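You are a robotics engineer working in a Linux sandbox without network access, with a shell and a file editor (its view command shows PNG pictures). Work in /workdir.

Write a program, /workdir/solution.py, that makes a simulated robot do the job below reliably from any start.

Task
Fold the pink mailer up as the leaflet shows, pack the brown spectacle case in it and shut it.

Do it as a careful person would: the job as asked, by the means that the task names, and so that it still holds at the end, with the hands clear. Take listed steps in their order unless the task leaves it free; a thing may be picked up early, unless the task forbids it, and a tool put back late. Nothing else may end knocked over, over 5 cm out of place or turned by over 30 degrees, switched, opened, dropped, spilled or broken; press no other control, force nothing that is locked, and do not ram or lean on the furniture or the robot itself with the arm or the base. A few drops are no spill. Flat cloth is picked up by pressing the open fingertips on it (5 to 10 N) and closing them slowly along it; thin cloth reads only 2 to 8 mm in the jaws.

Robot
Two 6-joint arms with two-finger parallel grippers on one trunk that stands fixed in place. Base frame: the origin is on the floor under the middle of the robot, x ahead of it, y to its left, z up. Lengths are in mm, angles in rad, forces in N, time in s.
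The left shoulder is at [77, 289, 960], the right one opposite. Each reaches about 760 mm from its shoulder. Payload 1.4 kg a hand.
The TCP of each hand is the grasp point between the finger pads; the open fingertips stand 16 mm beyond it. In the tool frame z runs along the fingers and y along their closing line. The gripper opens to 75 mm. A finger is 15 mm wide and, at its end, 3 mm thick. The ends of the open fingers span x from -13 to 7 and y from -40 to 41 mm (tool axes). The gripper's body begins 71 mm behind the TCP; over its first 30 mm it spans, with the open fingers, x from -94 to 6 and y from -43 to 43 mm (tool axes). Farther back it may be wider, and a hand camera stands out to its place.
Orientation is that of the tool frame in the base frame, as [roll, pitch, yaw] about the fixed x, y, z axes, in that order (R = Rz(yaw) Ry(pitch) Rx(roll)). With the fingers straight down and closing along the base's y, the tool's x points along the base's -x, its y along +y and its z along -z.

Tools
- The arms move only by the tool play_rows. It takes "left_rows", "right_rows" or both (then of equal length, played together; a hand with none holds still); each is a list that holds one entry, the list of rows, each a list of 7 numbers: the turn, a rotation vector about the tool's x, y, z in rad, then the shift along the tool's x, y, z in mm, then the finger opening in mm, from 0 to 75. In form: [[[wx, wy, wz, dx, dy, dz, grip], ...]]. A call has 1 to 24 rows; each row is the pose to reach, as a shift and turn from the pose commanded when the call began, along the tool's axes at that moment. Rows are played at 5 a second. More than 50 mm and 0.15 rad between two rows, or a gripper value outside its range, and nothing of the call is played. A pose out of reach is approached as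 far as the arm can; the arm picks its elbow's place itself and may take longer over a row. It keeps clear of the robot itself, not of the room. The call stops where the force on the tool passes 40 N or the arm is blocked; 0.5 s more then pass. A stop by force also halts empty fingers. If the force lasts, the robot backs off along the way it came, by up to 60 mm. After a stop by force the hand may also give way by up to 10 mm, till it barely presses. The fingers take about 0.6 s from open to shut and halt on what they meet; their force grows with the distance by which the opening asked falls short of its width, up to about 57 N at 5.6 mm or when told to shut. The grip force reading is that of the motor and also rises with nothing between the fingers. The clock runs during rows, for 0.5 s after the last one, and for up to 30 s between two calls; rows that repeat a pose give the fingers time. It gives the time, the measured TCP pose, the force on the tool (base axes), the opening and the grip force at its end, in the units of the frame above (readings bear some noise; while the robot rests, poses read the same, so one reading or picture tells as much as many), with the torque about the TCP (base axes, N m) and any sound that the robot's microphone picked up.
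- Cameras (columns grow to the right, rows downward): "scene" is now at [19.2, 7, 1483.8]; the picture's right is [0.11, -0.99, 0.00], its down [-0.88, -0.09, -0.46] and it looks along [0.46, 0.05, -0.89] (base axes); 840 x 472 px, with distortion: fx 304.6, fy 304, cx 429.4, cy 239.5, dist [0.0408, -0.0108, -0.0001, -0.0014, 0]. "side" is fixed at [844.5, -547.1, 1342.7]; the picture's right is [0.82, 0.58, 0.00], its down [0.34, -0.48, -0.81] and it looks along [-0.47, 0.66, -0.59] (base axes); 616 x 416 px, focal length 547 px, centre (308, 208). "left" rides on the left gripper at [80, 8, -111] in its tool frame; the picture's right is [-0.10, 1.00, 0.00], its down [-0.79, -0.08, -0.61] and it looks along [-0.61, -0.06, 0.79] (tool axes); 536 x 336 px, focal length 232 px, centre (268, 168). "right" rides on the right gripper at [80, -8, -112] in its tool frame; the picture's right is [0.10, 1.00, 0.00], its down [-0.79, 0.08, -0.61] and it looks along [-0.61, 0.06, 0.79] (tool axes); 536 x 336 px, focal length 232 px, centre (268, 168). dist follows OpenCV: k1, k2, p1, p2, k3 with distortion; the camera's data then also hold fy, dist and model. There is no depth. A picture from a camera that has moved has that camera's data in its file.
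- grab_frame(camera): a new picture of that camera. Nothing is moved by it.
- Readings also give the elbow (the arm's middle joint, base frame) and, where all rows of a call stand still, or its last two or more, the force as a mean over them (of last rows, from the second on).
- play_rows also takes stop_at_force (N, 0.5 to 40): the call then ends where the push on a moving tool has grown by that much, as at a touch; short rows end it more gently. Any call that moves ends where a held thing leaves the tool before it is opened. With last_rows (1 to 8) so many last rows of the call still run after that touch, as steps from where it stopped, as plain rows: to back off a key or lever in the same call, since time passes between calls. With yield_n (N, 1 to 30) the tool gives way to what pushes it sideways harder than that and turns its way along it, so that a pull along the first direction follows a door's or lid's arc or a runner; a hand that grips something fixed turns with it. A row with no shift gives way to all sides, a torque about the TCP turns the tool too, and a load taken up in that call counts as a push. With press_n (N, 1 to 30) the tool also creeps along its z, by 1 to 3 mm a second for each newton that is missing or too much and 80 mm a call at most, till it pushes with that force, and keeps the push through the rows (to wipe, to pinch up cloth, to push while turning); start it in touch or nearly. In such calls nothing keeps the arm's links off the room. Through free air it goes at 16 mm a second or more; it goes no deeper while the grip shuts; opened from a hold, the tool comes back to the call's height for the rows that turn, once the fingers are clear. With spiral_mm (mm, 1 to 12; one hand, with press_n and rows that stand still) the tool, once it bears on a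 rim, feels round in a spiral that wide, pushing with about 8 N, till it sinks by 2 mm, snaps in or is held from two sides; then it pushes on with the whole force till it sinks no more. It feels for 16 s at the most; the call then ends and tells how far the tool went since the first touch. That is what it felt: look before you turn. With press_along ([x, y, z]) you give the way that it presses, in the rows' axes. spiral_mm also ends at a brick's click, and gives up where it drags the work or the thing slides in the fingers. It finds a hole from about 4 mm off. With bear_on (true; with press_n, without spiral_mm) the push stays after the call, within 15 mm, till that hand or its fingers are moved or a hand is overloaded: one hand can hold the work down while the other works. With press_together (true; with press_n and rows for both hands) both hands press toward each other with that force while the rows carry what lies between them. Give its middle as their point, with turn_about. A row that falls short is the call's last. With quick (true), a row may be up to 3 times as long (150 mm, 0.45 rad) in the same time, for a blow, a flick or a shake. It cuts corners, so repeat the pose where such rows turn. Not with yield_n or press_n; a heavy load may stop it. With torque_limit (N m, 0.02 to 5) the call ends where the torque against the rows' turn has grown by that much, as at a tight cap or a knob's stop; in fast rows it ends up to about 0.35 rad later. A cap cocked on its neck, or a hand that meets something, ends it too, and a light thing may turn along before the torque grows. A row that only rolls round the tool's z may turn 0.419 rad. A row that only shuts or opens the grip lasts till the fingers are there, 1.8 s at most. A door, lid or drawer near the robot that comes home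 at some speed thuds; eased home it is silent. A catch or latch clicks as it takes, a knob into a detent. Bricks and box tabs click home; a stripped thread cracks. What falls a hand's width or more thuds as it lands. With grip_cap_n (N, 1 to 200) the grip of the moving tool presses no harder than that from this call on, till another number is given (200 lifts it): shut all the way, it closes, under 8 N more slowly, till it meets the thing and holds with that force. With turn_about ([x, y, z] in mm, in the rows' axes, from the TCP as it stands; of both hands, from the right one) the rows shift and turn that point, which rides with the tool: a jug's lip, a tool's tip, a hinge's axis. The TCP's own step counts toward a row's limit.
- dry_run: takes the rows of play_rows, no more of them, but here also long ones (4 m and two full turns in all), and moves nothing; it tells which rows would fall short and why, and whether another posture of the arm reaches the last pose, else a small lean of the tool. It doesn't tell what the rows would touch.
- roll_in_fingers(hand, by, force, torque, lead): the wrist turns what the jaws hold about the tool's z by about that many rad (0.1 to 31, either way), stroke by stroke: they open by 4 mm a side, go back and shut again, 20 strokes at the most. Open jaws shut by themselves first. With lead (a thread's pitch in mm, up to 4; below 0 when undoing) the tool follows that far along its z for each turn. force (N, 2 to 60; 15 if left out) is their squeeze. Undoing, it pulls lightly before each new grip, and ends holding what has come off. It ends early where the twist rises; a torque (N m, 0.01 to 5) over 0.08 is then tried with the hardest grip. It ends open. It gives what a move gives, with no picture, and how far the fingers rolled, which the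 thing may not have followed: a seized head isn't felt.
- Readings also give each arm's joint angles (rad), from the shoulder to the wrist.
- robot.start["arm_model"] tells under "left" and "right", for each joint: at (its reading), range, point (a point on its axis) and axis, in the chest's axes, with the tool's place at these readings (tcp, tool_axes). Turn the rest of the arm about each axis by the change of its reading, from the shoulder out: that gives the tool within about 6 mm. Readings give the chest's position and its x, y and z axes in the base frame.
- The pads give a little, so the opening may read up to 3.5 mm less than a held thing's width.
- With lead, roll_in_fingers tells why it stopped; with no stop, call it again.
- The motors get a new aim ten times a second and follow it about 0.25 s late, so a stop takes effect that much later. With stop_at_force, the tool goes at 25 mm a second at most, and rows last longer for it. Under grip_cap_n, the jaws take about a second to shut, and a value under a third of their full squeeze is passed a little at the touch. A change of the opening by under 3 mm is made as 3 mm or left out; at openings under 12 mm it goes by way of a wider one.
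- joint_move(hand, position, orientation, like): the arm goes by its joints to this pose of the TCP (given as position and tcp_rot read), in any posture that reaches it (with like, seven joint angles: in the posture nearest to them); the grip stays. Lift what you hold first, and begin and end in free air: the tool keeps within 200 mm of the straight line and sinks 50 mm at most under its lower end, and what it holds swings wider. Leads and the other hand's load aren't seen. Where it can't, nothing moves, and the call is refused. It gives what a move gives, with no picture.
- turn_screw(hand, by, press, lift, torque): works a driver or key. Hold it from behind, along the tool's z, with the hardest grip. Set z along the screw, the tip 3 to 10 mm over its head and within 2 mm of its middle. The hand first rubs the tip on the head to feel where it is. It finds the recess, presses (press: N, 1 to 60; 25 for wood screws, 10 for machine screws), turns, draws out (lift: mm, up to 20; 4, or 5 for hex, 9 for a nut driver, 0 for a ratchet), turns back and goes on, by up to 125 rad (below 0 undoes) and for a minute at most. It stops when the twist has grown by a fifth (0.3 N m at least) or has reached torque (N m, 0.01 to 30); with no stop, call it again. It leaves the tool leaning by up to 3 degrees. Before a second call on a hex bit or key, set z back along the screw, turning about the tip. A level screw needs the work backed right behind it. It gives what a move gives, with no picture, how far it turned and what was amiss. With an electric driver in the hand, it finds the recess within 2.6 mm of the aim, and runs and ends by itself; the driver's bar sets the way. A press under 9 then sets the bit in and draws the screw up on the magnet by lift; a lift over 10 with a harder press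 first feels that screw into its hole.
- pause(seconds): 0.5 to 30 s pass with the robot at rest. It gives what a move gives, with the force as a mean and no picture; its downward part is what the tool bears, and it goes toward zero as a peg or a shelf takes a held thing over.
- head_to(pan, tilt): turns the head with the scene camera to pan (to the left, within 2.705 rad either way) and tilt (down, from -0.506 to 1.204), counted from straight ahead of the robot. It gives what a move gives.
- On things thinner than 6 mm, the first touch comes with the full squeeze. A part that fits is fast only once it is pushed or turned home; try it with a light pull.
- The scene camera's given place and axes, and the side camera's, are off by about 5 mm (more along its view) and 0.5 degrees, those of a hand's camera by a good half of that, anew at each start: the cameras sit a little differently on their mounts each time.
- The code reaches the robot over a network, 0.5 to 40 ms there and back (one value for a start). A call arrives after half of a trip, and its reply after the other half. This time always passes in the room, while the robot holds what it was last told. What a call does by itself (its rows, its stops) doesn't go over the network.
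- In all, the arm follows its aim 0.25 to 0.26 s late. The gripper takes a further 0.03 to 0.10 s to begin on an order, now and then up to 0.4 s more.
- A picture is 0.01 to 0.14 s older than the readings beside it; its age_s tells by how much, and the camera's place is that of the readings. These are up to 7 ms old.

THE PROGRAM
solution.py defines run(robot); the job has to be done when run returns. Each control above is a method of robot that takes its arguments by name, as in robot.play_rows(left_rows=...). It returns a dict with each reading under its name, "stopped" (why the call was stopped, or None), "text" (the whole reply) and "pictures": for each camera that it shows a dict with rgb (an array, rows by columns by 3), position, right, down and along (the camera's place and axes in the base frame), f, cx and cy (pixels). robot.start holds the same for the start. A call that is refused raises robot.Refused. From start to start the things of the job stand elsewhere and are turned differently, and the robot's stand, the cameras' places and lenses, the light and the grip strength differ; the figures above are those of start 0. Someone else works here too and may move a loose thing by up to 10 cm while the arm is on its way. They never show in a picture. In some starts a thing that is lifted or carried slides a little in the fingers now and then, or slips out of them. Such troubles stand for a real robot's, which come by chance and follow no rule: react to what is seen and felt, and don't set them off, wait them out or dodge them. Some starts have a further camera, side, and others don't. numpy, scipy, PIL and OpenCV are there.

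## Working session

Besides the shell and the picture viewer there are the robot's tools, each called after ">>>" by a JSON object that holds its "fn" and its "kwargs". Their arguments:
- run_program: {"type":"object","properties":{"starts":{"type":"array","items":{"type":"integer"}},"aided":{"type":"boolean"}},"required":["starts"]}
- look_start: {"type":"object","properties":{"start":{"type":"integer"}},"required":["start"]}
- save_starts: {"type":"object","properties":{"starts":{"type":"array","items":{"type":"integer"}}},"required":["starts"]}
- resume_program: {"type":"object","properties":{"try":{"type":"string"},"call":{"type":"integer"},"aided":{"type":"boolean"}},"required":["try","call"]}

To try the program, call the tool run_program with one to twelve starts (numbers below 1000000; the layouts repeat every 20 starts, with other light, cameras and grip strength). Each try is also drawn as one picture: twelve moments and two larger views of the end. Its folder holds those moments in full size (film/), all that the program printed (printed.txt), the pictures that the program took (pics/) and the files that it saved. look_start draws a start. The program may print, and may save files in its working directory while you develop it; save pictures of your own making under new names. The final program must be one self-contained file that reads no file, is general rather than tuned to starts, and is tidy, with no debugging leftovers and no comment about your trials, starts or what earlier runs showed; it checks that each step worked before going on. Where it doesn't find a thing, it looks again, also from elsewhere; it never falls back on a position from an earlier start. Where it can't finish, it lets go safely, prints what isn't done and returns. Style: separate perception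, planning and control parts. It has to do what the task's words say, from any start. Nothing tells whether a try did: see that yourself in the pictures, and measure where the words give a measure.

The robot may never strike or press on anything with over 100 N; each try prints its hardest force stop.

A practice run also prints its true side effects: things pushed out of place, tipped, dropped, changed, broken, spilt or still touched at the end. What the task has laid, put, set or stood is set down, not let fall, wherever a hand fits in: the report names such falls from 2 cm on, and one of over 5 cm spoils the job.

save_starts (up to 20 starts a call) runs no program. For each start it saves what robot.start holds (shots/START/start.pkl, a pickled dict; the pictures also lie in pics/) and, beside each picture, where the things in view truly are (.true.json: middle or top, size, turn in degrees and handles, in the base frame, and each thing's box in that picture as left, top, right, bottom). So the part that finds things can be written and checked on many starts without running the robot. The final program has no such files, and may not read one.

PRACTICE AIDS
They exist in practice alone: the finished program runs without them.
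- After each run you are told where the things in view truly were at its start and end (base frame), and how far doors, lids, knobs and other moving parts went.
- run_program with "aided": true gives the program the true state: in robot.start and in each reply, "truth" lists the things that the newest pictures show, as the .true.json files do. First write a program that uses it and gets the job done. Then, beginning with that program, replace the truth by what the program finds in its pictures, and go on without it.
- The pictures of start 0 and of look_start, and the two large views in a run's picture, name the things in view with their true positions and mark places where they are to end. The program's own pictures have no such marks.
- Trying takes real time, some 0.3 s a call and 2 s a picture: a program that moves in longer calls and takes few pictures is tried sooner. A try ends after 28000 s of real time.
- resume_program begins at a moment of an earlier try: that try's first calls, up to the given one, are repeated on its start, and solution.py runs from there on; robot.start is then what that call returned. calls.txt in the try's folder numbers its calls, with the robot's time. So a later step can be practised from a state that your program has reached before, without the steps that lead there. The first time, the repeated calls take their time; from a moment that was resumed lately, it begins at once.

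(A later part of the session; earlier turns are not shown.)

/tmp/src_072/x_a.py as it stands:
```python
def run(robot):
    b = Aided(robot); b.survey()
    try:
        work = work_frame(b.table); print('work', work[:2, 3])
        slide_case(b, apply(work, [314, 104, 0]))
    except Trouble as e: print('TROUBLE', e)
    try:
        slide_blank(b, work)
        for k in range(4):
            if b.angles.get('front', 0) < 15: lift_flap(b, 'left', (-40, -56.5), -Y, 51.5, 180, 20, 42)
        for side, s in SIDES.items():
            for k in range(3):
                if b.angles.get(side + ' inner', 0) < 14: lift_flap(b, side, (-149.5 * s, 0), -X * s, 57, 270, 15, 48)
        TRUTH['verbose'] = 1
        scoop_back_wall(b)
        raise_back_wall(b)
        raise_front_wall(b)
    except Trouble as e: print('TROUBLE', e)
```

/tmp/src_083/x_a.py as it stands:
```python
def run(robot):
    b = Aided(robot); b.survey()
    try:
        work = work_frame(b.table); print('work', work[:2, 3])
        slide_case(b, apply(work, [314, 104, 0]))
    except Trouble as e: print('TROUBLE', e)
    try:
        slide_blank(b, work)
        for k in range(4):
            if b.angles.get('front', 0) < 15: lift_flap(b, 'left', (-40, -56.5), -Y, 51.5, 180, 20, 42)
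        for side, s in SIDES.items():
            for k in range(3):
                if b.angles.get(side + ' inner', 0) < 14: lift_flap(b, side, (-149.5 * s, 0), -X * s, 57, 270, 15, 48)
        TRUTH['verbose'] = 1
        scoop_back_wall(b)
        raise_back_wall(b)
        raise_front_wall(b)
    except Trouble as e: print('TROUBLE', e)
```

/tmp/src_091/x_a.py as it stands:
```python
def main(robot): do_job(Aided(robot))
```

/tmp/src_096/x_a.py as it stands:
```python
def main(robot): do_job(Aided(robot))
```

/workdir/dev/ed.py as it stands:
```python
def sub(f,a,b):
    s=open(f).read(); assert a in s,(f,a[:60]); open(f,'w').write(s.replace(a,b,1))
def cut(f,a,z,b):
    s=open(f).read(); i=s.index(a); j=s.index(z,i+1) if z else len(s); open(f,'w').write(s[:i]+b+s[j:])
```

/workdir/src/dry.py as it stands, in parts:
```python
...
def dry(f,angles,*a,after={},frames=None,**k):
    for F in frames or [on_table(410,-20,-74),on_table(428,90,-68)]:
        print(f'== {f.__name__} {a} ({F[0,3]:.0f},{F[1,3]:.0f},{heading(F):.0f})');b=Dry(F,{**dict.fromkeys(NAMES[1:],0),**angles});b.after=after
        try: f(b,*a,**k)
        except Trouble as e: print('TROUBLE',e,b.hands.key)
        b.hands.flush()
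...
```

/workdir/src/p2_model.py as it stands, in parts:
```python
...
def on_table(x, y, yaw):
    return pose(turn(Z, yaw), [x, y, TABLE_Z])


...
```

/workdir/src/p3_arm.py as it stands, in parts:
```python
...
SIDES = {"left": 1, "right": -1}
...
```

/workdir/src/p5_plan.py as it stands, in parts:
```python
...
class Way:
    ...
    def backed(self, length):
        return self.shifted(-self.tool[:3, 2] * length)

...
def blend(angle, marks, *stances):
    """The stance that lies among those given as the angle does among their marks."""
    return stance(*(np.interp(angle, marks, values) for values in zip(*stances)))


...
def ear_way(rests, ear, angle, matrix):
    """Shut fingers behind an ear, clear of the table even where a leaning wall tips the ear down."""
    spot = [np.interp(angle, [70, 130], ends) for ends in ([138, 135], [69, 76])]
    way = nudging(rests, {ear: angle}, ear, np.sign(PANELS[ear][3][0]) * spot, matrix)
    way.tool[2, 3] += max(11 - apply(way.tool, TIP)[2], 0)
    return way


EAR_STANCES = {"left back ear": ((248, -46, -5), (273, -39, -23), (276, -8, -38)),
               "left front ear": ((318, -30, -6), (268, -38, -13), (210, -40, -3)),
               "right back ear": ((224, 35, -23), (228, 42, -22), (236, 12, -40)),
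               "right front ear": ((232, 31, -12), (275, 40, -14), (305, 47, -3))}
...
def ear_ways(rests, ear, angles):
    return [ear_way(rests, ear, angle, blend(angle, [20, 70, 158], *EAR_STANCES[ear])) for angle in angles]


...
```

```bash
cd /workdir/src; ls; grep -n "EAR_STANCES" *.py; grep -n "def ear_ways" -A45 p5_plan.py; grep -n "def fold_ears" -A60 p8_steps.py
```

```text
chk.py
dbg.py
dbg_run.py
dry.py
lib.py
mk
mkclean
p1_maths.py
p2_model.py
p3_arm.py
p4_vision.py
p5_plan.py
p6_control.py
p7_job.py
p8_steps.py
p9_main.py
rs.sh
x_a.py
x_b.py
x_cal.py
p5_plan.py:393:EAR_STANCES = {"left back ear": ((248, -46, -5), (273, -39, -23), (276, -8, -38)),
p5_plan.py:401:    return [ear_way(rests, ear, angle, blend(angle, [20, 70, 158], *EAR_STANCES[ear])) for angle in angles]
p9_main.py:28:    eased = 18 * any(angles[ear] > 50 for ear in EAR_STANCES)
400:def ear_ways(rests, ear, angles):
401-    return [ear_way(rests, ear, angle, blend(angle, [20, 70, 158], *EAR_STANCES[ear])) for angle in angles]
402-
403-
404-WALL_HOLDS = {"left": ((-42, -6), 17, 270, -10, -23), "right": ((32, -12), 17, 268, 8, -24)}
405-
406-
407-def astride(side, out, height, opening, lean, tilt=30, swivel=0):
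408-    """Jaws astride a side flap, placed by the tip of the outer finger and leaning outward."""
409-    s = -SIDES[side]
410-    matrix = turn(Z, -swivel * s) @ turn(Y, lean * s) @ stance(270, 0, -tilt)
411-    return at(matrix, [out * s, 0, height], pad(matrix, X * s, opening), opening)
412-
413-
414-def roll_grasp(side):
415-    return astride(side, 112, 24, 36, 0, 40)
416-
417-
418-def on_outer_wall(angle, radius):
419-    """How far out and how high a place on a side wall's outer face lies."""
420-    return (98 + radius * cos(angle) + BOARD / 2 * sin(angle),
421-            BOARD / 2 + radius * sin(angle) - BOARD / 2 * cos(angle))
422-
423-
424-def sheathing(side, push, *row):
425-    """Jaws astride a side flap that push farther onto it, and lift it a little."""
426-    deeper, lift = turn(Y, -row[3] * SIDES[side]) @ -Z, turn(Y, -row[3] * SIDES[side]) @ X * SIDES[side]
427-    return astride(side, *row).pushing(push * (deeper + 0.7 * lift), deeper)
428-
429-
430-def sheathe_ways(rests, side):
431-    """Open jaws slide over the lifted side flap as far as its top crease, raising it a little."""
432-    out, _, height = np.abs(apply(panel_poses(rests)[NAMES.index(f"{side} inner")], X * -206.5 * SIDES[side]))
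433-    if height > 38:
434-        rows = [(0, out + 35, height + 10, 44, 38, 27), (1, out + 8, height - 25, 44, 38, 27)]
435-    else:
436-        rows = [(0, 220, 7, 36, 42, 5, 16), (1, 196, 7, 36, 42, 5, 16), (3, 172, 6, 34, 42, 8, 10),
437-                (2, 162, 11, 30, 40, 14, 4), (3, 153, 19, 27, 35, 21)]
438-    return [sheathing(side, *row) for row in (*rows, (3, 145, 26, 24, 30, 27))]
439-
440-
441-def clamp_ways(side, radius):
442-    """The jaws close on the flap, their tips that far from the outer wall's foot."""
443-    return [sheathing(side, push, *on_outer_wall(34, radius), opening, 27)
444-            for push, opening in ((3, 21), (2, 13), (2, 5))]
445-
187:def fold_ears(bench, side, ears):
188-    """One hand holds the base while the other bends ears in far enough to stay."""
189-    rests = dict(bench.angles)
190-    bench.hold(OTHER[side], holding(*EAR_HOLDS[OTHER[side]]))
191-    for ear in ears:
192-        ways = ear_ways(rests, ear, [*np.linspace(rests[ear] - 25, 140, 10), 152, 158])
193-        above = ways[0].backed(100) if "back" in ear else ways[0].raised(70)
194-        if ear == ears[0]:
195-            bench.approach(**{side: above})
196-        bench.move(side, [above, ways[0].eased()])
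197-        bench.drive(**{side: ways[1:]})
198-        rep(bench, side, 'end', cams=('side',))
199-        rests[ear] = 78
200-        back = ear_ways(rests, ear, [140, 120, 100])
201-        bench.move(side, [*back, back[-1].backed(100)])
202-    bench.leave(OTHER[side])
203-
204-
205-def take_front_wall(bench, side):
206-    grasp = front_grasp(side)
207-    bench.hold(side, [grasp.raised(90), grasp.raised(30), grasp])
208-    bench.hands.grip(side, 0, 15, 3)
209-
210-
211-def leave_front_wall(bench, side):
212-    bench.hands.grip(side, front_grasp(side).opening, rows=2)
213-    bench.move(side, [front_grasp(side).raised(90)])
214-
215-
216-def shift_tray(bench, goal):
217-    """Takes the tray by its front wall and slides it to a frame."""
218-    take_front_wall(bench, "left")
219-    held = Way(bench.here("left").tool, 0)
220-    bench.frame = goal
221-    bench.move("left", [held], step=6)
222-    leave_front_wall(bench, "left")
223-
224-
225-def square_walls(bench):
226-    """Sets front and back wall upright, so that their ears stand low enough for the rolls."""
227-    come, push = squaring_ways(bench.angles)
228-    take_front_wall(bench, "right")
229-    bench.hold("left", come)
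230-    bench.drive(2, left=push)
231-    rep(bench, 'left', 'end', TIP_EDGE)
232-    bench.move("left", [push[2].shifted([0, 8, 0]), *come[::-1]])
233-    leave_front_wall(bench, "right")
234-
235-
236-def hold_tray(bench, side):
237-    """A hand keeps the tray in place: by the roll on its side if that is closed, else by the base."""
238-    if not is_closed(bench.angles, side):
239-        return bench.hold(side, holding(*WALL_HOLDS[side]))
240-    grasp = roll_grasp(side)
241-    bench.hold(side, [grasp.raised(90), grasp.raised(40), grasp])
242-    bench.hands.grip(side, 0, 20, 3)
243-    bench.move(side, [Way(bench.here(side).tool, 0, force=-Z * 10)])
244-    bench.frame = bench.frame @ pose(np.eye(3), X * (bench.here(side).place() - apply(grasp.tool, TIP)))
245-
246-
247-def release_tray(bench, side):
```

```bash
cd /workdir/src; sed -n 360,402p p5_plan.py; cat dry.py; cat ../dev/dryall.py; cat p9_main.py
```

```text
        matrix = blend(angle, [60, 110], (23, 39, -25), (23, 39, -45))
        return rolling(rests, {"front": angle}, "front", np.array([62, -108.0]), matrix, 20, 1)

    return [way(angle) for angle in angles]


def finger_edges(side, opening):
    """Points along the four long edges of one finger."""
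    corners = finger_corners(side, opening).reshape(-1, 4, 3)
    return np.vstack([np.linspace(a, b, 6).reshape(-1, 3) for a, b in zip(corners[:3], corners[1:])])


def nudging(rests, folds, panel, spot, matrix, finger=0, opening=0):
    """Shut fingers, or the one given, push on a panel's outside with whichever part leads.

    The spot is where the tip lies over the panel.
    """
    index = NAMES.index(panel)
    points = np.vstack([finger_edges(side, opening) for side in ([finger] if finger else (1, -1))])
    axes = panel_poses({**rests, **folds})[index, :3, :3]
    flat = (points - TIP - Y * finger * opening / 2) @ matrix.T @ axes + [*spot, 0]
    lead = np.where(panel_at(flat) == index, flat[:, 2], -np.inf).argmax()
    return folding(rests, folds, panel, flat[lead, :2], matrix, points[lead], opening)


def ear_way(rests, ear, angle, matrix):
    """Shut fingers behind an ear, clear of the table even where a leaning wall tips the ear down."""
    spot = [np.interp(angle, [70, 130], ends) for ends in ([138, 135], [69, 76])]
    way = nudging(rests, {ear: angle}, ear, np.sign(PANELS[ear][3][0]) * spot, matrix)
    way.tool[2, 3] += max(11 - apply(way.tool, TIP)[2], 0)
    return way


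EAR_STANCES = {"left back ear": ((248, -46, -5), (273, -39, -23), (276, -8, -38)),
               "left front ear": ((318, -30, -6), (268, -38, -13), (210, -40, -3)),
               "right back ear": ((224, 35, -23), (228, 42, -22), (236, 12, -40)),
               "right front ear": ((232, 31, -12), (275, 40, -14), (305, 47, -3))}
EAR_HOLDS = {"right": ((78, 0), 14, -5, 36, -4), "left": ((-65, -3), 14, 186, -20, 0)}


def ear_ways(rests, ear, angles):
    return [ear_way(rests, ear, angle, blend(angle, [20, 70, 158], *EAR_STANCES[ear])) for angle in angles]

exec(open('/workdir/src/chk.py').read())
import inspect
def checkq(F,q,ops,angles):
    out={};geo={};pts=place_points(panel_poses(angles),PL,PP)
    for s in q:
        arm=ARMS[s];ch=arm.chain(q[s]);op=ops[s];T=ch[0]
        out[s[0]+'lim']=np.degrees(min((q[s]-arm.limits[0]).min(),(arm.limits[1]-q[s]).min(),2.95-q[s][2],q[s][2]-.35))
        P=apply(T,np.vstack([p for p,_ in parts(s,op)]));C,R=spheres(ch);geo[s]=(P,C,R,op,T)
        beam=lambda p:np.linalg.norm(np.maximum(np.c_[p[:,0]-185,p[:,2]-845],0),axis=1)+np.minimum(np.maximum(p[:,0]-185,p[:,2]-845),0)
        out[s[0]+'beam']=min(beam(P).min(),(beam(C)-R).min())
        leaf=lambda p:np.maximum((545+max(F[1,3]+20,0)*1.05+.5*(p[:,2]-740)-p@INWARD)*.9,p[:,2]-1060)
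        out[s[0]+'leaf']=min(leaf(P).min(),(leaf(C)-R).min())
        loc=apply(inverse(T),P);out[s[0]+'tab']=min(P[loc[:,2]<-10,2].min(),(C[:,2]-R).min())-740
        d=np.minimum(sdist(s,op,inverse(F)@T,pts),(np.linalg.norm(apply(F,pts)[:,None]-C,axis=2)-R).min(1))-1.4
        for i,n in enumerate(NAMES):
            if abs(pts[PL==i,2]).max()>4: out[s[0]+':'+SHORT[n]]=d[PL==i].min()
    a,b=geo['left'],geo['right']
    out['arms']=min(sdist('left',a[3],a[4],b[0]).min(),sdist('right',b[3],b[4],a[0]).min(),(sdist('left',a[3],a[4],b[1])-b[2]).min(),(sdist('right',b[3],b[4],a[1])-a[2]).min(),(np.linalg.norm(a[1][:,None]-b[1],axis=2)-a[2][:,None]-b[2]).min())
    return out
class DryHands(Hands):
    def joints(s,side): return s.goal[side] if hasattr(s,'goal') else s.arms[side].home
    def width(s,side): return s.opening[side] or getattr(s,'fakew',50)
    def on_step(s,*a): pass
    def dwell(s,*a): pass
    def play(s,paths,**o):
        fr=[f for f in inspect.stack(0) if 'p8_' in f.filename or 'p9_' in f.filename];key=(fr[0].function,fr[0].lineno) if fr else ('?',0)
        if key!=s.key: s.flush();s.key=key
        n=max(map(len,paths.values()))
        for k in range(n):
            for side,p in paths.items(): s.goal[side],s.load[side],s.opening[side]=p[max((k+1)*len(p)//n-1,0)]
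            s.n+=1
            if k%2 and k<n-1: continue
            A={**s.b.angles,**(fr[0].frame.f_locals.get('rests',{}) if fr else {})}
            for kk,v in checkq(s.b.frame,s.goal,s.opening,A).items():
                if kk[0] in [x[0] for x in paths] or kk=='arms':
                    if kk not in s.worst or v<s.worst[kk][0]: s.worst[kk]=(v,s.n)
    def flush(s):
        t=' '.join(f'{k}={v:.0f}@{n}' for k,(v,n) in s.worst.items() if v<(8 if ':' in k else 12 if 'tab' in k or 'lim' in k else 20))
        if t: print(f'  {s.key[0]}:{s.key[1]} n{s.n}',t)
        s.worst={};s.n=0
class Dry(Bench):
    def __init__(b,F,angles):
        b.hands=h=DryHands(type('R',(),dict(start=ST0)));h.b=b;h.key=None;h.worst={};h.n=0;b.arms=h.arms;b.frame=F;b.angles=dict(angles);b.watching=set(SIDES);b.entries={}
        t=apply(F,[0,20,20])
        for s in SIDES: h.goal[s]=b.lookout(s)
    def look(b,*a,**k):
        b.angles.update(getattr(b,'after',{}));b.withdraw();b.hands.flush()
def rep(*a,**k): pass
def dry(f,angles,*a,after={},frames=None,**k):
    for F in frames or [on_table(410,-20,-74),on_table(428,90,-68)]:
        print(f'== {f.__name__} {a} ({F[0,3]:.0f},{F[1,3]:.0f},{heading(F):.0f})');b=Dry(F,{**dict.fromkeys(NAMES[1:],0),**angles});b.after=after
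        try: f(b,*a,**k)
        except Trouble as e: print('TROUBLE',e,b.hands.key)
        b.hands.flush()
def zs(b): pass
exec(open('/workdir/src/dry.py').read())
import json
rng=np.random.default_rng(int(sys.argv[2]) if len(sys.argv)>2 else 0)
class Fast(DryHands):
    def play(s,paths,**o):
        for side,p in paths.items():
            q=np.array([s.goal[side]]+[x[0] for x in p]);s.jump=max(s.jump,np.abs(np.diff(q,axis=0)).max());s.goal[side],s.load[side],s.opening[side]=p[-1]
SEEN={};_r=Arm.reach;REL=[0]
def reach(a,goal,point,q):
    q0=q;q=a.solve(goal,q,point=point)[0];lim=np.flatnonzero((q<=a.limits[0]+1e-3)|(q>=a.limits[1]-1e-3))
    if 'v' in sys.argv[1] and (len(lim) or (abs(q-q0).max()>.35 and q0 is not a.home)):
        fr=[f for f in traceback.extract_stack() if 'p8' in f.filename][-1];SEEN[(fr.name,fr.lineno,a.side,tuple(lim.tolist()))]=(q.round(1),(apply(goal,point)[2]-740).round())
    q=_r(a,goal,point,q0);REL[0]=max(REL[0],np.linalg.norm(difference(goal,a.true_pose(q))[:3]));return q
Arm.reach=reach
def bench(F,A):
    b=Dry(F,{**dict.fromkeys(NAMES[1:],0),**A});b.hands.__class__=Fast;b.hands.jump=0;b.felt=set();b.hands.reading=dict(b.hands.reading,text='');b.case=pose(turn(Z,4),[11,6,BOARD])
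    for a in b.arms.values(): a.errors[:6]=rng.normal(size=6)*[.7,.7,.7,1.8,1.8,3]
    return b
if 'c' in sys.argv[1]:
  for n in range(20):
    T=json.load(open(f'/workdir/shots/{n}/pics/000_scene.true.json'));T=T if isinstance(T,list) else T['things'];t=[x for x in T if 'spectacle' in x['name']][0];out=f'{n} {t["centre"][:2]} {t["yaw"]}'
    for k in range(3):
        b=bench(on_table(425,-20,-70),{});case=on_table(*t['centre'][:2],t['yaw']);place=apply(on_table(425,88 if n in(1,5,6,9) else -20,-70),PARKING);out+=' | '
        for _ in range(4):
            for side,goal in (('right',place),('right',HANDOVER),('left',HANDOVER)):
                g=case_grasp(b.arms[side],case,goal)
                if g: case=case_frame(b.arms[side],goal,g);out+=side[0]+('P' if goal is place else 'H')+f'{np.degrees(np.arccos(-g.tool[2,2])):.0f}/{abs(g.place()[0]):.0f} ';break
            else:
                for side in ('right','left'):
                    h=case_hook(b.arms[side],case)
                    if h: case=case@pose(np.eye(3),unit(h.tool[:3,0]*[1,1,0])*95);out+='hook ';break
                else: out+='NONE';break
            if g and goal is place: break
    print(out)
if 's' in sys.argv[1]:
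    L={'left inner':21,'right inner':21};W={**L,'front':88,'back':76,'left front ear':-39,'right front ear':-39};E={**W,'back':66,'front':80,**{e:83 for e in EAR_STANCES}};R={**E,'back':80,**roll('right',90,179)};T={**R,**roll('left',90,179),'front':90,'back':90};Wg={**T,'left wing':42,'right wing':42};D={**T,'left wing':94,'right wing':94,'tuck':33}
    ears=lambda s:[f'{s} back ear',f'{s} front ear']
    for f,A,*a in [(lift_side_flap,{},'left'),(lift_side_flap,{},'right'),(lift_front_wall,L),(scoop_back_wall,{**L,'front':22}),(raise_back_wall,{**L,'front':22,'back':43}),(raise_front_wall,{**L,'front':22,'back':78}),(fold_ears,W,'left',ears('left')),(fold_ears,W,'right',ears('right')),(shift_tray,E,None),(crease_side_wall,E,'right'),(square_walls,E),(close_side_wall,{**E,**roll('right',25,56)},'right'),(crease_side_wall,R,'left'),(crease_side_wall,{**R,**roll('left',30,20)},'left'),(close_side_wall,{**R,**roll('left',25,56)},'left'),(centre_case,T),(carry_tray,T,None),(bend_wings,T),(double_wing,Wg,'left'),(double_wing,{**Wg,'left wing':94},'right'),(bend_tuck,{**D,'tuck':0}),(crease_lid,D),(fold_tuck,{**D,'lid':38}),(shut_lid,{**D,'lid':38,'tuck':64}),(press_lid,{**D,'lid':83,'tuck':95})]:
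        out=''
        if len(sys.argv)>3 and not re.search(sys.argv[3],f.__name__): continue
        for k in range(10):
            pk=A.get('left outer')==90 and f not in (centre_case,carry_tray);c=np.array([[(425,-20,-70),(425,88+k//5*45,-70)],[(398,0,-87),(418,80,-82)]][pk][k%2])+rng.uniform(-1,1,3)*[18,18,8];b=bench(on_table(*c),A);REL[0]=0
            try: f(b,*([on_table(398,0,-87)] if a==[None] else a));out+=f' {REL[0]:.0f}'+(f'(j{b.hands.jump:.1f})' if b.hands.jump>.35 else '')
            except Trouble as e: out+=f' X{c.round().astype(int).tolist()}L{[t.lineno for t in traceback.extract_tb(e.__traceback__) if "p8" in t.filename][-1]}'
        print(f.__name__,*a[:1],out,flush=True)
for k,v in SEEN.items(): print(k,v)

# ------------------------------------------------------------------ the order of work


class Task:
    """A step with its details, whether it is done, and how often it may be tried."""

    def __init__(self, done, tries, step, *details):
        self.done, self.tries, self.step, self.details = done, tries, step, details
        words = [word for word in details if isinstance(word, str)]
        self.name = " ".join(step.__name__.split("_") + words)


class Aid(Task):
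    """A task that only prepares the next one, and is passed over when its tries are spent."""


def wall_tasks(bench, work):
    """The front and the back wall go up."""
    angles = bench.angles
    if angles["back"] < 25:
        slack = 1 if lift_of(angles, "left") < 12 else 1.8
        yield Aid(is_near(bench.frame, work, 6 * slack, 18 * slack), 8, slide_blank, work)
        for side in SIDES:
            yield Task(lift_of(angles, side) > 13, 8, lift_side_flap, side)
    yield Task(angles["front"] > 13, 5, lift_front_wall)
    yield Task(angles["back"] > 30, 4, scoop_back_wall)
    eased = 18 * any(angles[ear] > 50 for ear in EAR_STANCES)
    yield Task(angles["back"] > 62 - eased, 4, raise_back_wall)
    yield Task(angles["front"] > 70 - eased, 4, raise_front_wall)


def side_tasks(bench, work):
    """The ears go in, and the side walls are rolled over them."""
    angles = bench.angles
    yield Aid(is_near(bench.frame, work, 8, 22), 2, shift_tray, work)
    for side in SIDES:
        enough = 50 if lift_of(angles, "right") > 65 else 66
        ears = [ear for ear in (f"{side} back ear", f"{side} front ear") if angles[ear] < enough]
        yield Task(not ears, 4, fold_ears, side, ears)
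    for side in ("right", "left"):
        creased = lift_of(angles, side) > 65 and f"{side} wall creased" in bench.felt
        yield Task(creased, 4, crease_side_wall, side)
        yield Aid(is_closed(angles, "right") or angles["back"] > 74 and angles["front"] > 82, 3, square_walls)
        yield Task(is_closed(angles, side), 5, close_side_wall, side)


def packing_tasks(bench, packing):
    """The case goes in, and the lid's flaps are folded."""
    angles = bench.angles
    yield Task(bench.case is not None, 5, pack_case)
    play = 6 if angles["right wing"] < 25 else 8.5
    yield Aid(abs(bench.case[0, 3] - 2) < play or angles["tuck"] > 20, 2, centre_case)
    yield Aid(is_near(bench.frame, packing, 8, 22), 2, shift_tray, packing)
    yield Task(min(angles["left wing"], angles["right wing"]) > 28, 3, bend_wings)
    for side in SIDES:
        yield Task(angles[f"{side} wing"] > 86, 5, double_wing, side)
    yield Task(angles["tuck"] > 20, 3, bend_tuck)


def closing_tasks(bench, packing):
    """The lid comes down with its flaps inside."""
    angles = bench.angles
    if angles["lid"] < 68:
        yield Aid(is_near(bench.frame, packing, 10, 30), 2, carry_tray, packing)
        yield Aid(angles["lid"] > 33.5, 2, crease_lid)
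        yield Task(angles["lid"] > 25, 2, crease_lid)
        yield Task(angles["tuck"] > 50, 4, fold_tuck)
        yield Task(False, 6, shut_lid)
    yield Task(angles["lid"] > 87 and "lid pressed" in bench.felt, 3, press_lid)


def agenda(bench):
    """The tasks in the leaflet's order, as the mailer now stands."""
    work, packing = (place(bench.table, bench.elbow_room) for place in (work_frame, packing_frame))
    if not is_tray(bench.angles):
        yield from wall_tasks(bench, work)
        yield from side_tasks(bench, work)
    if is_open(bench.angles):
        yield from packing_tasks(bench, packing)
    yield from closing_tasks(bench, packing)


def work_through(bench):
    """Does the first task that isn't done and looks at what came of it, till none is left."""
    tries, aids = Counter(), Counter()
    while True:
        due = (task for task in agenda(bench) if not task.done)
        task = next((task for task in due if not isinstance(task, Aid) or aids[task.name] < task.tries), None)
        if task is None:
            return
        if isinstance(task, Aid):
            aids[task.name] += 1
        else:
            tries[task.name] += 1
            aids.clear()
        if tries[task.name] > task.tries:
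            raise Trouble(f"the step '{task.name}' doesn't succeed")
        print('>>', task.name, tries[task.name] + aids[task.name])
        bench.attempt(task.step, *task.details)
        bench.look()


def do_job(bench):
    bench.survey()
    park_case(bench, apply(work_frame(bench.table), PARKING))
    bench.overlook()
    bench.look()
    work_through(bench)
    bench.rest(*SIDES)


def run(robot):
    bench = Bench(robot)
    try:
        do_job(bench)
        print("The case is packed and the mailer is shut.")
    except (Trouble, robot.Refused) as trouble:
        bench.hands.back_off()
        print(f"The job isn't done: {trouble}.")
```

```bash
cd /workdir/src; grep -n "^def blend" -A12 *.py; cat > /tmp/e.py <<'E'
exec(open('/workdir/dev/ed.py').read())
cut('p5_plan.py','EAR_STANCES = {','EAR_HOLDS =','''EAR_STANCES = {
    "left back ear": {20: (248, -46, -5), 70: (273, -39, -23), 158: (276, -8, -38)},
    "left front ear": {-45: (318, -12, 2), 20: (318, -30, -6), 70: (268, -38, -13), 158: (210, -40, -3)},
    "right back ear": {20: (224, 35, -23), 70: (228, 42, -22), 158: (236, 12, -40)},
    "right front ear": {20: (232, 31, -12), 70: (275, 40, -14), 158: (305, 47, -3)}}
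''')
sub('p5_plan.py','''    return [ear_way(rests, ear, angle, blend(angle, [20, 70, 158], *EAR_STANCES[ear])) for angle in angles]''','''    marks, stances = zip(*EAR_STANCES[ear].items())
    return [ear_way(rests, ear, angle, blend(angle, marks, *stances)) for angle in angles]''')
sub('p8_steps.py','''        ways = ear_ways(rests, ear, [*np.linspace(rests[ear] - 25, 140, 10), 152, 158])''','''        start = np.clip(-32, rests[ear] - 25, rests[ear] - 8)
        ways = ear_ways(rests, ear, [*np.linspace(start, 140, 10), 152, 158])''')
E
cat ../dev/ed.py; python3 /tmp/e.py; sed -n 390,405p p5_plan.py
```

```text
p5_plan.py:315:def blend(angle, marks, *stances):
p5_plan.py-316-    """The stance that lies among those given as the angle does among their marks."""
p5_plan.py-317-    return stance(*(np.interp(angle, marks, values) for values in zip(*stances)))
p5_plan.py-318-
p5_plan.py-319-
p5_plan.py-320-def scoop_ways(rests, angles):
p5_plan.py-321-    """Open jaws reach over the lid's left rim, and the lower one takes it up."""
p5_plan.py-322-    def way(angle):
p5_plan.py-323-        matrix = blend(angle, [15, 88], (270, -62, -10), (235, -69, -20))
p5_plan.py-324-        return folding(rests, {"back": angle}, "back", (-82, 128), matrix, pad(matrix, -Z), OPEN)
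p5_plan.py-325-
p5_plan.py-326-    return [way(angle) for angle in angles]
p5_plan.py-327-
def sub(f,a,b):
    s=open(f).read(); assert a in s,(f,a[:60]); open(f,'w').write(s.replace(a,b,1))
def cut(f,a,z,b):
    s=open(f).read(); i=s.index(a); j=s.index(z,i+1) if z else len(s); open(f,'w').write(s[:i]+b+s[j:])
    return way


EAR_STANCES = {
    "left back ear": {20: (248, -46, -5), 70: (273, -39, -23), 158: (276, -8, -38)},
    "left front ear": {-45: (318, -12, 2), 20: (318, -30, -6), 70: (268, -38, -13), 158: (210, -40, -3)},
    "right back ear": {20: (224, 35, -23), 70: (228, 42, -22), 158: (236, 12, -40)},
    "right front ear": {20: (232, 31, -12), 70: (275, 40, -14), 158: (305, 47, -3)}}
EAR_HOLDS = {"right": ((78, 0), 14, -5, 36, -4), "left": ((-65, -3), 14, 186, -20, 0)}


def ear_ways(rests, ear, angles):
    marks, stances = zip(*EAR_STANCES[ear].items())
    return [ear_way(rests, ear, angle, blend(angle, marks, *stances)) for angle in angles]
```

```bash
cd /workdir; cat step; for r in runs/131_* runs/138_*; do ./step $(basename $r) 'fold ears left 1' 260 2>/dev/null | head -3 | cut -c1-200; done | head -50
```

```text
#!/bin/sh
# step RUN_startS 'name n'
awk -v k=">> $2" 'index($0,k)==1{p=1} p{print} /^LOOK/{if(p)exit}' /workdir/runs/$1/out.txt | sed 's/the commanded pose is now the measured one//' | cut -c1-${3:-135}
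>> fold ears left 1
  .l [-143 79 32] err [0 0 -2] F0+0 box [1 -2 0] front=85
  .l [-144 60 25] err [1 0 0] F0+0 box [1 -2 0] LBE=5
>> fold ears left 1
  .l [-145 75 29] err [0 0 -1] F0+0 box [0 -1 -2] front=87
  .l [-146 56 24] err [1 -1 -2] F0+0 box [0 -1 -2] LBE=3
>> fold ears left 1
  .l [-143 75 27] err [1 -1 -2] F0+0 box [0 -2 -2] front=87
  .l [-145 57 25] err [1 -1 -1] F0-0 box [0 -2 -2] LBE=8
>> fold ears left 1
  .l [-150 76 30] err [-2 1 -2] F0+0 box [0 -1 -1] front=84 lid=0
  .l [-149 55 25] err [-1 -1 0] F0+0 box [0 -1 -1] LBE=6
>> fold ears left 1
  .l [-147 76 29] err [-1 0 -2] F0+0 box [0 0 0] 
  .l [-149 55 23] err [-1 -1 -2] F0-0 box [0 0 0] LBE=2
>> fold ears left 1
  .l [-142 78 28] err [0 0 -1] F0+0 box [1 -2 -1] 
  .l [-146 59 24] err [0 0 -1] F0+0 box [1 -2 -1] LBE=6
>> fold ears left 1
  .l [-144 73 29] err [0 0 -1] F0+0 box [0 -2 0] front=89
  .l [-146 53 25] err [0 -2 -1] F0-0 box [0 -2 0] LBE=6
>> fold ears left 1
  .l [-144 75 29] err [1 -2 -2] F0+0 box [0 -2 0] front=86
  .l [-146 56 23] err [1 -1 -2] F0-0 box [0 -2 0] LBE=6
>> fold ears left 1
  .l [-142 75 28] err [0 0 -2] F0+0 box [0 -2 0] 
  .l [-146 56 24] err [0 -1 -1] F0+0 box [0 -2 0] LBE=5
>> fold ears left 1
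  .l [-147 80 30] err [0 1 -2] F0+0 box [0 0 -3] 
  .l [-149 59 24] err [0 -1 -1] F0+0 box [0 0 -3] LBE=6
>> fold ears left 1
  .l [-144 79 29] err [0 1 -2] F0+0 box [1 -1 0] lid=0 front=84
  .l [-146 57 23] err [0 -1 -2] F0+0 box [1 -1 0] LBE=6
>> fold ears left 1
  .l [-143 78 27] err [0 0 -3] F0+0 box [0 -2 -1] front=87
  .l [-147 60 24] err [-1 0 -1] F0+0 box [0 -2 -1] LBE=2
>> fold ears left 1
  .l [-145 76 31] err [1 1 0] F0+0 box [-1 -1 1] front=82 back=76 lid=1
  .l [-147 54 25] err [1 -1 0] F0-0 box [-1 -1 1] LBE=6
>> fold ears left 1
  .l [-143 77 28] err [0 0 -2] F0+0 box [0 -2 -2] 
  .l [-146 58 25] err [0 -1 -1] F0-0 box [0 -2 -2] LBE=4
>> fold ears left 1
  .l [-146 75 29] err [-1 -1 -3] F0+0 box [1 -1 2] 
  .l [-146 56 23] err [0 -1 -2] F0-0 box [1 -1 2] LBE=6
>> fold ears left 1
  .l [-144 75 28] err [0 0 -2] F0+0 box [0 -1 0] 
  .l [-147 57 24] err [0 0 -1] F0+0 box [0 -1 0] LBE=6
>> fold ears left 1
  .l [-144 76 30] err [0 0 -1] F0+0 box [0 -1 2] 
```

```bash
cd /workdir; for r in runs/131_* runs/138_*; do echo $(basename $r) $(grep -B1 -m1 '^>> fold ears left 1' $r/out.txt | head -1 | cut -c1-230); done; ./step 138_start1013 'fold ears left 1' 150 | sed -n 15,50p
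```

```text
131_start53 LOOK10 call 247 t472 at 430,-7,-71 moved [0 0 0] vs [-1 2 0] 0.86 front=87 back=81 LI=25 LFE=-33 LBE=-9 RI=21 RFE=-33 RBE=-9 cpu3 ERR
131_start54 LOOK8 call 214 t407 at 433,-4,-70 moved [0 0 0] vs [0 1 2] 0.89 front=88 back=79 LI=21 LFE=-37 LBE=-5 LW=2 RI=23 RFE=-37 RBE=-5 cpu3 ERR
131_start56 LOOK11 call 281 t518 at 433,-10,-71 moved [0 0 1] vs [0 2 2] 0.86 front=88 back=80 LI=24 LFE=-36 LBE=-6 RI=21 RFE=-36 RBE=-6 cpu3 ERR
131_start57 LOOK9 call 230 t438 at 431,-6,-68 moved [3 4 5] vs [0 1 1] 0.88 front=85 back=78 LI=23 LFE=-35 LBE=-4 RI=21 RFE=-35 RBE=-4 cpu3 ERR
131_start58 LOOK8 call 215 t406 at 436,-26,-67 moved [2 3 3] vs [0 0 0] 0.88 front=87 back=77 LI=18 LFE=-36 LBE=-6 RI=21 RFE=-36 RBE=-6 cpu3 ERR
131_start59 LOOK9 call 233 t438 at 436,-21,-69 moved [0 1 0] vs [-1 2 1] 0.88 front=88 back=80 LI=19 LFE=-38 LBE=-7 RI=22 RFE=-36 RBE=-7 cpu3 ERR
131_start60 LOOK8 call 214 t403 at 431,-11,-72 moved [0 1 0] vs [0 1 0] 0.88 front=90 back=79 lid=2 LI=22 LFE=-39 LBE=-4 RI=20 RFE=-36 RBE=-4 cpu3 ERR
131_start61 LOOK9 call 225 t428 at 424,77,-70 moved [0 2 -2] vs [0 2 0] 0.87 front=87 back=78 LI=21 LFE=-36 LBE=-7 RI=20 RFE=-36 RBE=-7 cpu3 ERR
131_start62 LOOK9 call 234 t439 at 436,-19,-69 moved [0 1 1] vs [0 2 0] 0.86 front=89 back=80 LI=19 LFE=-38 LBE=-8 RI=21 RFE=-36 RBE=-8 cpu3 ERR
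131_start64 LOOK10 call 248 t457 at 438,-13,-70 moved [1 2 2] vs [0 0 3] 0.85 front=86 back=79 LI=25 LFE=-36 LBE=-8 RI=21 RFE=-36 RBE=-8 cpu3 ERR
131_start66 LOOK9 call 235 t458 at 421,82,-70 moved [0 1 -5] vs [-1 1 0] 0.88 front=86 back=78 LI=22 LFE=-33 LBE=-7 RI=20 RFE=-33 RBE=-7 cpu3 ERR
131_start69 LOOK9 call 231 t433 at 442,149,-68 moved [1 2 1] vs [0 1 2] 0.89 front=88 back=79 LI=22 LFE=-37 LBE=-8 RI=20 RFE=-37 RBE=-8 cpu3 ERR
138_start1001 LOOK9 call 225 t419 at 424,82,-70 moved [0 2 -2] vs [1 1 -1] 0.87 front=81 back=77 LI=22 LFE=-17 LBE=-6 RI=22 RFE=-17 RBE=-6 cpu3 ERR
138_start1009 LOOK10 call 242 t447 at 427,149,-69 moved [1 1 2] vs [0 2 2] 0.88 front=88 back=79 LI=22 LFE=-38 LBE=-7 RI=21 RFE=-36 RBE=-7 cpu3 ERR
138_start1013 LOOK11 call 262 t484 at 422,-22,-70 moved [0 0 -4] vs [-1 1 -2] 0.85 front=82 back=78 LI=27 LFE=-23 LBE=-8 RI=21 RFE=-23 RBE=-8 cpu3 ERR
138_start2002 LOOK10 call 252 t469 at 427,-5,-69 moved [0 0 0] vs [0 1 0] 0.86 front=89 back=80 LI=24 LFE=-39 LBE=-6 RI=20 RFE=-37 RBE=-6 cpu3 ERR
138_start2026 LOOK9 call 238 t462 at 425,85,-69 moved [1 0 0] vs [0 1 -2] 0.88 front=84 back=78 LI=22 LFE=-32 LBE=-8 RI=20 RFE=-32 RBE=-8 cpu3 ERR
138_start2036 LOOK13 call 263 t501 at 432,-16,-73 moved [0 1 0] vs [0 2 2] 0.80 front=88 back=80 LI=24 LFE=-36 LBE=-6 RI=21 RFE=-36 RBE=-6 cpu3 ERR LW-7
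138_start2037 LOOK8 call 217 t396 at 435,-23,-71 moved [2 3 3] vs [0 1 0] 0.78 front=87 back=79 LI=19 LFE=-36 LBE=-7 LW=3 RI=21 RFE=-36 RBE=-7 cpu3 ERR front-4
138_start2072
138_start2076 LOOK9 call 235 t438 at 442,-20,-72 moved [0 0 0] vs [0 2 3] 0.90 front=91 back=79 LI=19 LFE=-38 LBE=-7 RI=21 RFE=-37 RBE=-7 cpu3 ERR
138_start24
fold_ears: stopped in row 17 (left hand): the force on the tool passed its limit at 40 N (the readings are from after the stop); 
LOOK12 call 287 t528 at 422,-20,-70 moved [0 -1 0] vs [-1 0 -2] 0.85 front=82 back=72 LI=27 LFE=-23 LBE=81 RI=21 RFE=-23 RBE=-8 cpu3 ERR 
```

```bash
cd /workdir/src; export OMP_NUM_THREADS=1; cat > /tmp/d.py <<'E'
exec(open('/workdir/src/dry.py').read())
L={'left inner':21,'right inner':21}
for fr,fe in ((88,-37),(82,-23)):
  W={**L,'front':fr,'back':78,'left front ear':fe,'right front ear':fe,'left back ear':-6,'right back ear':-6}
  for side in SIDES:
    dry(fold_ears, W, side, [f'{side} back ear',f'{side} front ear'], frames=[on_table(420,-22,-70),on_table(421,85,-70),on_table(432,-16,-74)])
E
for m in 8 13; do sed -i "s/rests\[ear\] - [0-9]*)$/rests[ear] - $m)/" p8_steps.py; grep -n "start = np.clip" p8_steps.py; python3 /tmp/d.py | grep -E "==|beam|tab|TROUBLE" | sed 's/fold_ears (/(/' | cut -c1-170; done
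```

```text
192:        start = np.clip(-32, rests[ear] - 25, rests[ear] - 8)
== ('left', ['left back ear', 'left front ear']) (420,-22,-70)
== ('left', ['left back ear', 'left front ear']) (421,85,-70)
== ('left', ['left back ear', 'left front ear']) (432,-16,-74)
== ('right', ['right back ear', 'right front ear']) (420,-22,-70)
== ('right', ['right back ear', 'right front ear']) (421,85,-70)
== ('right', ['right back ear', 'right front ear']) (432,-16,-74)
== ('left', ['left back ear', 'left front ear']) (420,-22,-70)
== ('left', ['left back ear', 'left front ear']) (421,85,-70)
== ('left', ['left back ear', 'left front ear']) (432,-16,-74)
== ('right', ['right back ear', 'right front ear']) (420,-22,-70)
== ('right', ['right back ear', 'right front ear']) (421,85,-70)
== ('right', ['right back ear', 'right front ear']) (432,-16,-74)
192:        start = np.clip(-32, rests[ear] - 25, rests[ear] - 13)
== ('left', ['left back ear', 'left front ear']) (420,-22,-70)
== ('left', ['left back ear', 'left front ear']) (421,85,-70)
== ('left', ['left back ear', 'left front ear']) (432,-16,-74)
== ('right', ['right back ear', 'right front ear']) (420,-22,-70)
== ('right', ['right back ear', 'right front ear']) (421,85,-70)
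== ('right', ['right back ear', 'right front ear']) (432,-16,-74)
== ('left', ['left back ear', 'left front ear']) (420,-22,-70)
== ('left', ['left back ear', 'left front ear']) (421,85,-70)
== ('left', ['left back ear', 'left front ear']) (432,-16,-74)
== ('right', ['right back ear', 'right front ear']) (420,-22,-70)
== ('right', ['right back ear', 'right front ear']) (421,85,-70)
== ('right', ['right back ear', 'right front ear']) (432,-16,-74)
```

```bash
cd /workdir/src; export OMP_NUM_THREADS=1; sed -i "s/if v<(8 if ':' in k else 12 if 'tab' in k or 'lim' in k else 20))/if v<(8 if ':' in k else 12 if 'tab' in k or 'lim' in k else 35 if 'beam' in k else 20))/" dry.py; for m in 13 25; do sed -i "s/rests\[ear\] - [0-9]*)$/rests[ear] - $m)/" p8_steps.py; python3 /tmp/d.py 2>&1| head -16 | cut -c1-170; done
```

```text
== fold_ears ('left', ['left back ear', 'left front ear']) (420,-22,-70)
  fold_ears:190 n33 llim=10@14 rlim=10@15
  fold_ears:198 n33 l:lid=5@33 l:LBE=-6@8 l:LW=2@22
  fold_ears:202 n15 lbeam=29@15 l:lid=6@1 l:LBE=-6@5 l:LW=4@5
  fold_ears:197 n15 llim=5@15 lbeam=30@15 l:LFE=-6@15
  fold_ears:198 n39 llim=5@1 lbeam=22@24 l:front=2@39 l:LI=6@17 l:LFE=-8@3 l:LBE=-3@30 l:LW=-1@31
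  fold_ears:202 n15 lbeam=35@15 l:front=4@1 l:lid=7@3 l:LFE=-6@5 l:LBE=4@5 l:LW=-4@5
== fold_ears ('left', ['left back ear', 'left front ear']) (421,85,-70)
  fold_ears:190 n31 llim=10@9 rlim=5@10
  fold_ears:198 n33 l:lid=5@33 l:LBE=-6@8 l:LW=2@22
  fold_ears:202 n15 lbeam=30@15 l:lid=6@1 l:LBE=-6@5 l:LW=4@5
  fold_ears:197 n15 lbeam=31@15 l:LFE=-6@15
  fold_ears:198 n39 lbeam=23@24 l:front=2@39 l:LI=6@17 l:LFE=-8@3 l:LBE=-3@30 l:LW=-1@31
  fold_ears:202 n15 l:front=4@1 l:lid=7@3 l:LFE=-6@5 l:LBE=4@5 l:LW=-4@5
== fold_ears ('left', ['left back ear', 'left front ear']) (432,-16,-74)
  fold_ears:190 n33 llim=10@13 rlim=10@14
== fold_ears ('left', ['left back ear', 'left front ear']) (420,-22,-70)
  fold_ears:190 n33 llim=10@14 rlim=10@15
  fold_ears:198 n33 l:lid=5@33 l:LBE=-6@8 l:LW=2@22
  fold_ears:202 n15 lbeam=29@15 l:lid=6@1 l:LBE=-6@5 l:LW=4@5
  fold_ears:197 n16 llim=4@16 lbeam=32@1 l:LFE=-6@16
  fold_ears:198 n42 llim=4@1 lbeam=22@27 l:front=2@42 l:LI=6@19 l:LFE=-8@3 l:LBE=-2@34 l:LW=-2@36
  fold_ears:202 n15 lbeam=35@15 l:front=4@1 l:lid=7@3 l:LFE=-6@5 l:LBE=4@5 l:LW=-4@5
== fold_ears ('left', ['left back ear', 'left front ear']) (421,85,-70)
  fold_ears:190 n31 llim=10@9 rlim=5@10
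  fold_ears:198 n33 l:lid=5@33 l:LBE=-6@8 l:LW=2@22
  fold_ears:202 n15 lbeam=30@15 l:lid=6@1 l:LBE=-6@5 l:LW=4@5
  fold_ears:197 n16 lbeam=32@1 l:LFE=-6@16
  fold_ears:198 n42 lbeam=23@27 l:front=2@42 l:LI=6@19 l:LFE=-8@3 l:LBE=-2@34 l:LW=-2@36
  fold_ears:202 n15 l:front=4@1 l:lid=7@3 l:LFE=-6@5 l:LBE=4@5 l:LW=-4@5
== fold_ears ('left', ['left back ear', 'left front ear']) (432,-16,-74)
  fold_ears:190 n33 llim=10@13 rlim=10@14
```

```bash
cd /workdir/src; export OMP_NUM_THREADS=1; cat > /tmp/e.py <<'E'
exec(open('/workdir/dev/ed.py').read())
cut('p8_steps.py','        start = np.clip(-32','        above = ways[0].backed(100) if','''        ways = ear_ways(rests, ear, [*np.linspace(rests[ear] - 25, 140, 10), 152, 158])
''')
E
python3 /tmp/e.py; sed -n 187,203p p8_steps.py; cd ..; time python3 dev/dryall.py s 0 2>&1 | cut -c1-150
```

```text
def fold_ears(bench, side, ears):
    """One hand holds the base while the other bends ears in far enough to stay."""
    rests = dict(bench.angles)
    bench.hold(OTHER[side], holding(*EAR_HOLDS[OTHER[side]]))
    for ear in ears:
        ways = ear_ways(rests, ear, [*np.linspace(rests[ear] - 25, 140, 10), 152, 158])
        above = ways[0].backed(100) if "back" in ear else ways[0].raised(70)
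        if ear == ears[0]:
            bench.approach(**{side: above})
        bench.move(side, [above, ways[0].eased()])
        bench.drive(**{side: ways[1:]})
        rep(bench, side, 'end', cams=('side',))
        rests[ear] = 78
        back = ear_ways(rests, ear, [140, 120, 100])
        bench.move(side, [*back, back[-1].backed(100)])
    bench.leave(OTHER[side])

lift_side_flap left  0 0 0 0 0 0 0 0 0 0
lift_side_flap right  0 0 0 0 0 0 0 0 0 0
lift_front_wall  0 0 0 0 0 0 0 0 0 0
scoop_back_wall  0 0 0 0 0 0 0 0 0 0
raise_back_wall  0 0 0 0 0 3 0 2 0 1
raise_front_wall  0 0 0 0 0 0 0 0 0 0
fold_ears left  0 0 0 0 11 0 0 0 2 0
fold_ears right  0 0 0 7 0 2 0 9 0 2
shift_tray None  0 0 0 0 0 0 0 0 0 0
crease_side_wall right  0 0 0 0 0 0 0 0 0 0
square_walls  0 0 0 0 0 0 0 0 0 0
close_side_wall right  0 0 0 0 0 4 0 0 0 0
crease_side_wall left  0 0 0 0 0 0 0 0 0 0
crease_side_wall left  0 0 0 0 0 0 0 0 0 0
close_side_wall left  13 0 12 0 17 0 11 0 8 0
centre_case  0 0 0 0 0 0 0 0 0 0
carry_tray None  0 0 0 0 0 0 0 0 0 0
bend_wings  0 0 0 0 0 0 0 0 0 2
double_wing left  0 0 2 0 0 0 0 0 1 0
double_wing right  0 0 0 0 0 0 0 4 0 0
bend_tuck  0 0 0 0 0 0 0 0 0 0
crease_lid  0 0 0 0 0 0 0 0 0 0
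fold_tuck  0 5 0 0 0 0 0 1 0 0
shut_lid  0 2 0 5 0 0 0 0 0 0
press_lid  0 0 0 0 0 0 0 0 0 0
real	0m43.398s
user	0m42.121s
sys	0m0.087s
```

```bash
cd /workdir/src; ./mk x_a.py; wc -l ../solution.py; cat mkclean; cat x_a.py
```

```text
2673 ../solution.py
#!/usr/bin/env python3
import glob,re,py_compile
s=''.join(open(f).read() for f in sorted(glob.glob('/workdir/src/p[1-9]_*.py')))
s=re.sub(r'\n    def on_(step|reply)\(.*\n','',s)
s='\n'.join(l for l in s.split('\n') if not re.match(r"\s*(rep\(|print\('|self\.on_(step|reply))",l))
s=re.sub(r'\n+(# -----)',r'\n\n\n\1',s); s=re.sub(r'\n{4,}','\n\n\n',s).rstrip()+'\n'
assert not re.search(r'TRUTH|\brep\(|\bzs\(',s)
open('/workdir/solution.py','w').write(s); py_compile.compile('/workdir/solution.py',doraise=True); print(len(s.split('\n')),'lines')
def main(robot): TRUTH['verbose']=0; do_job(Aided(robot))
```

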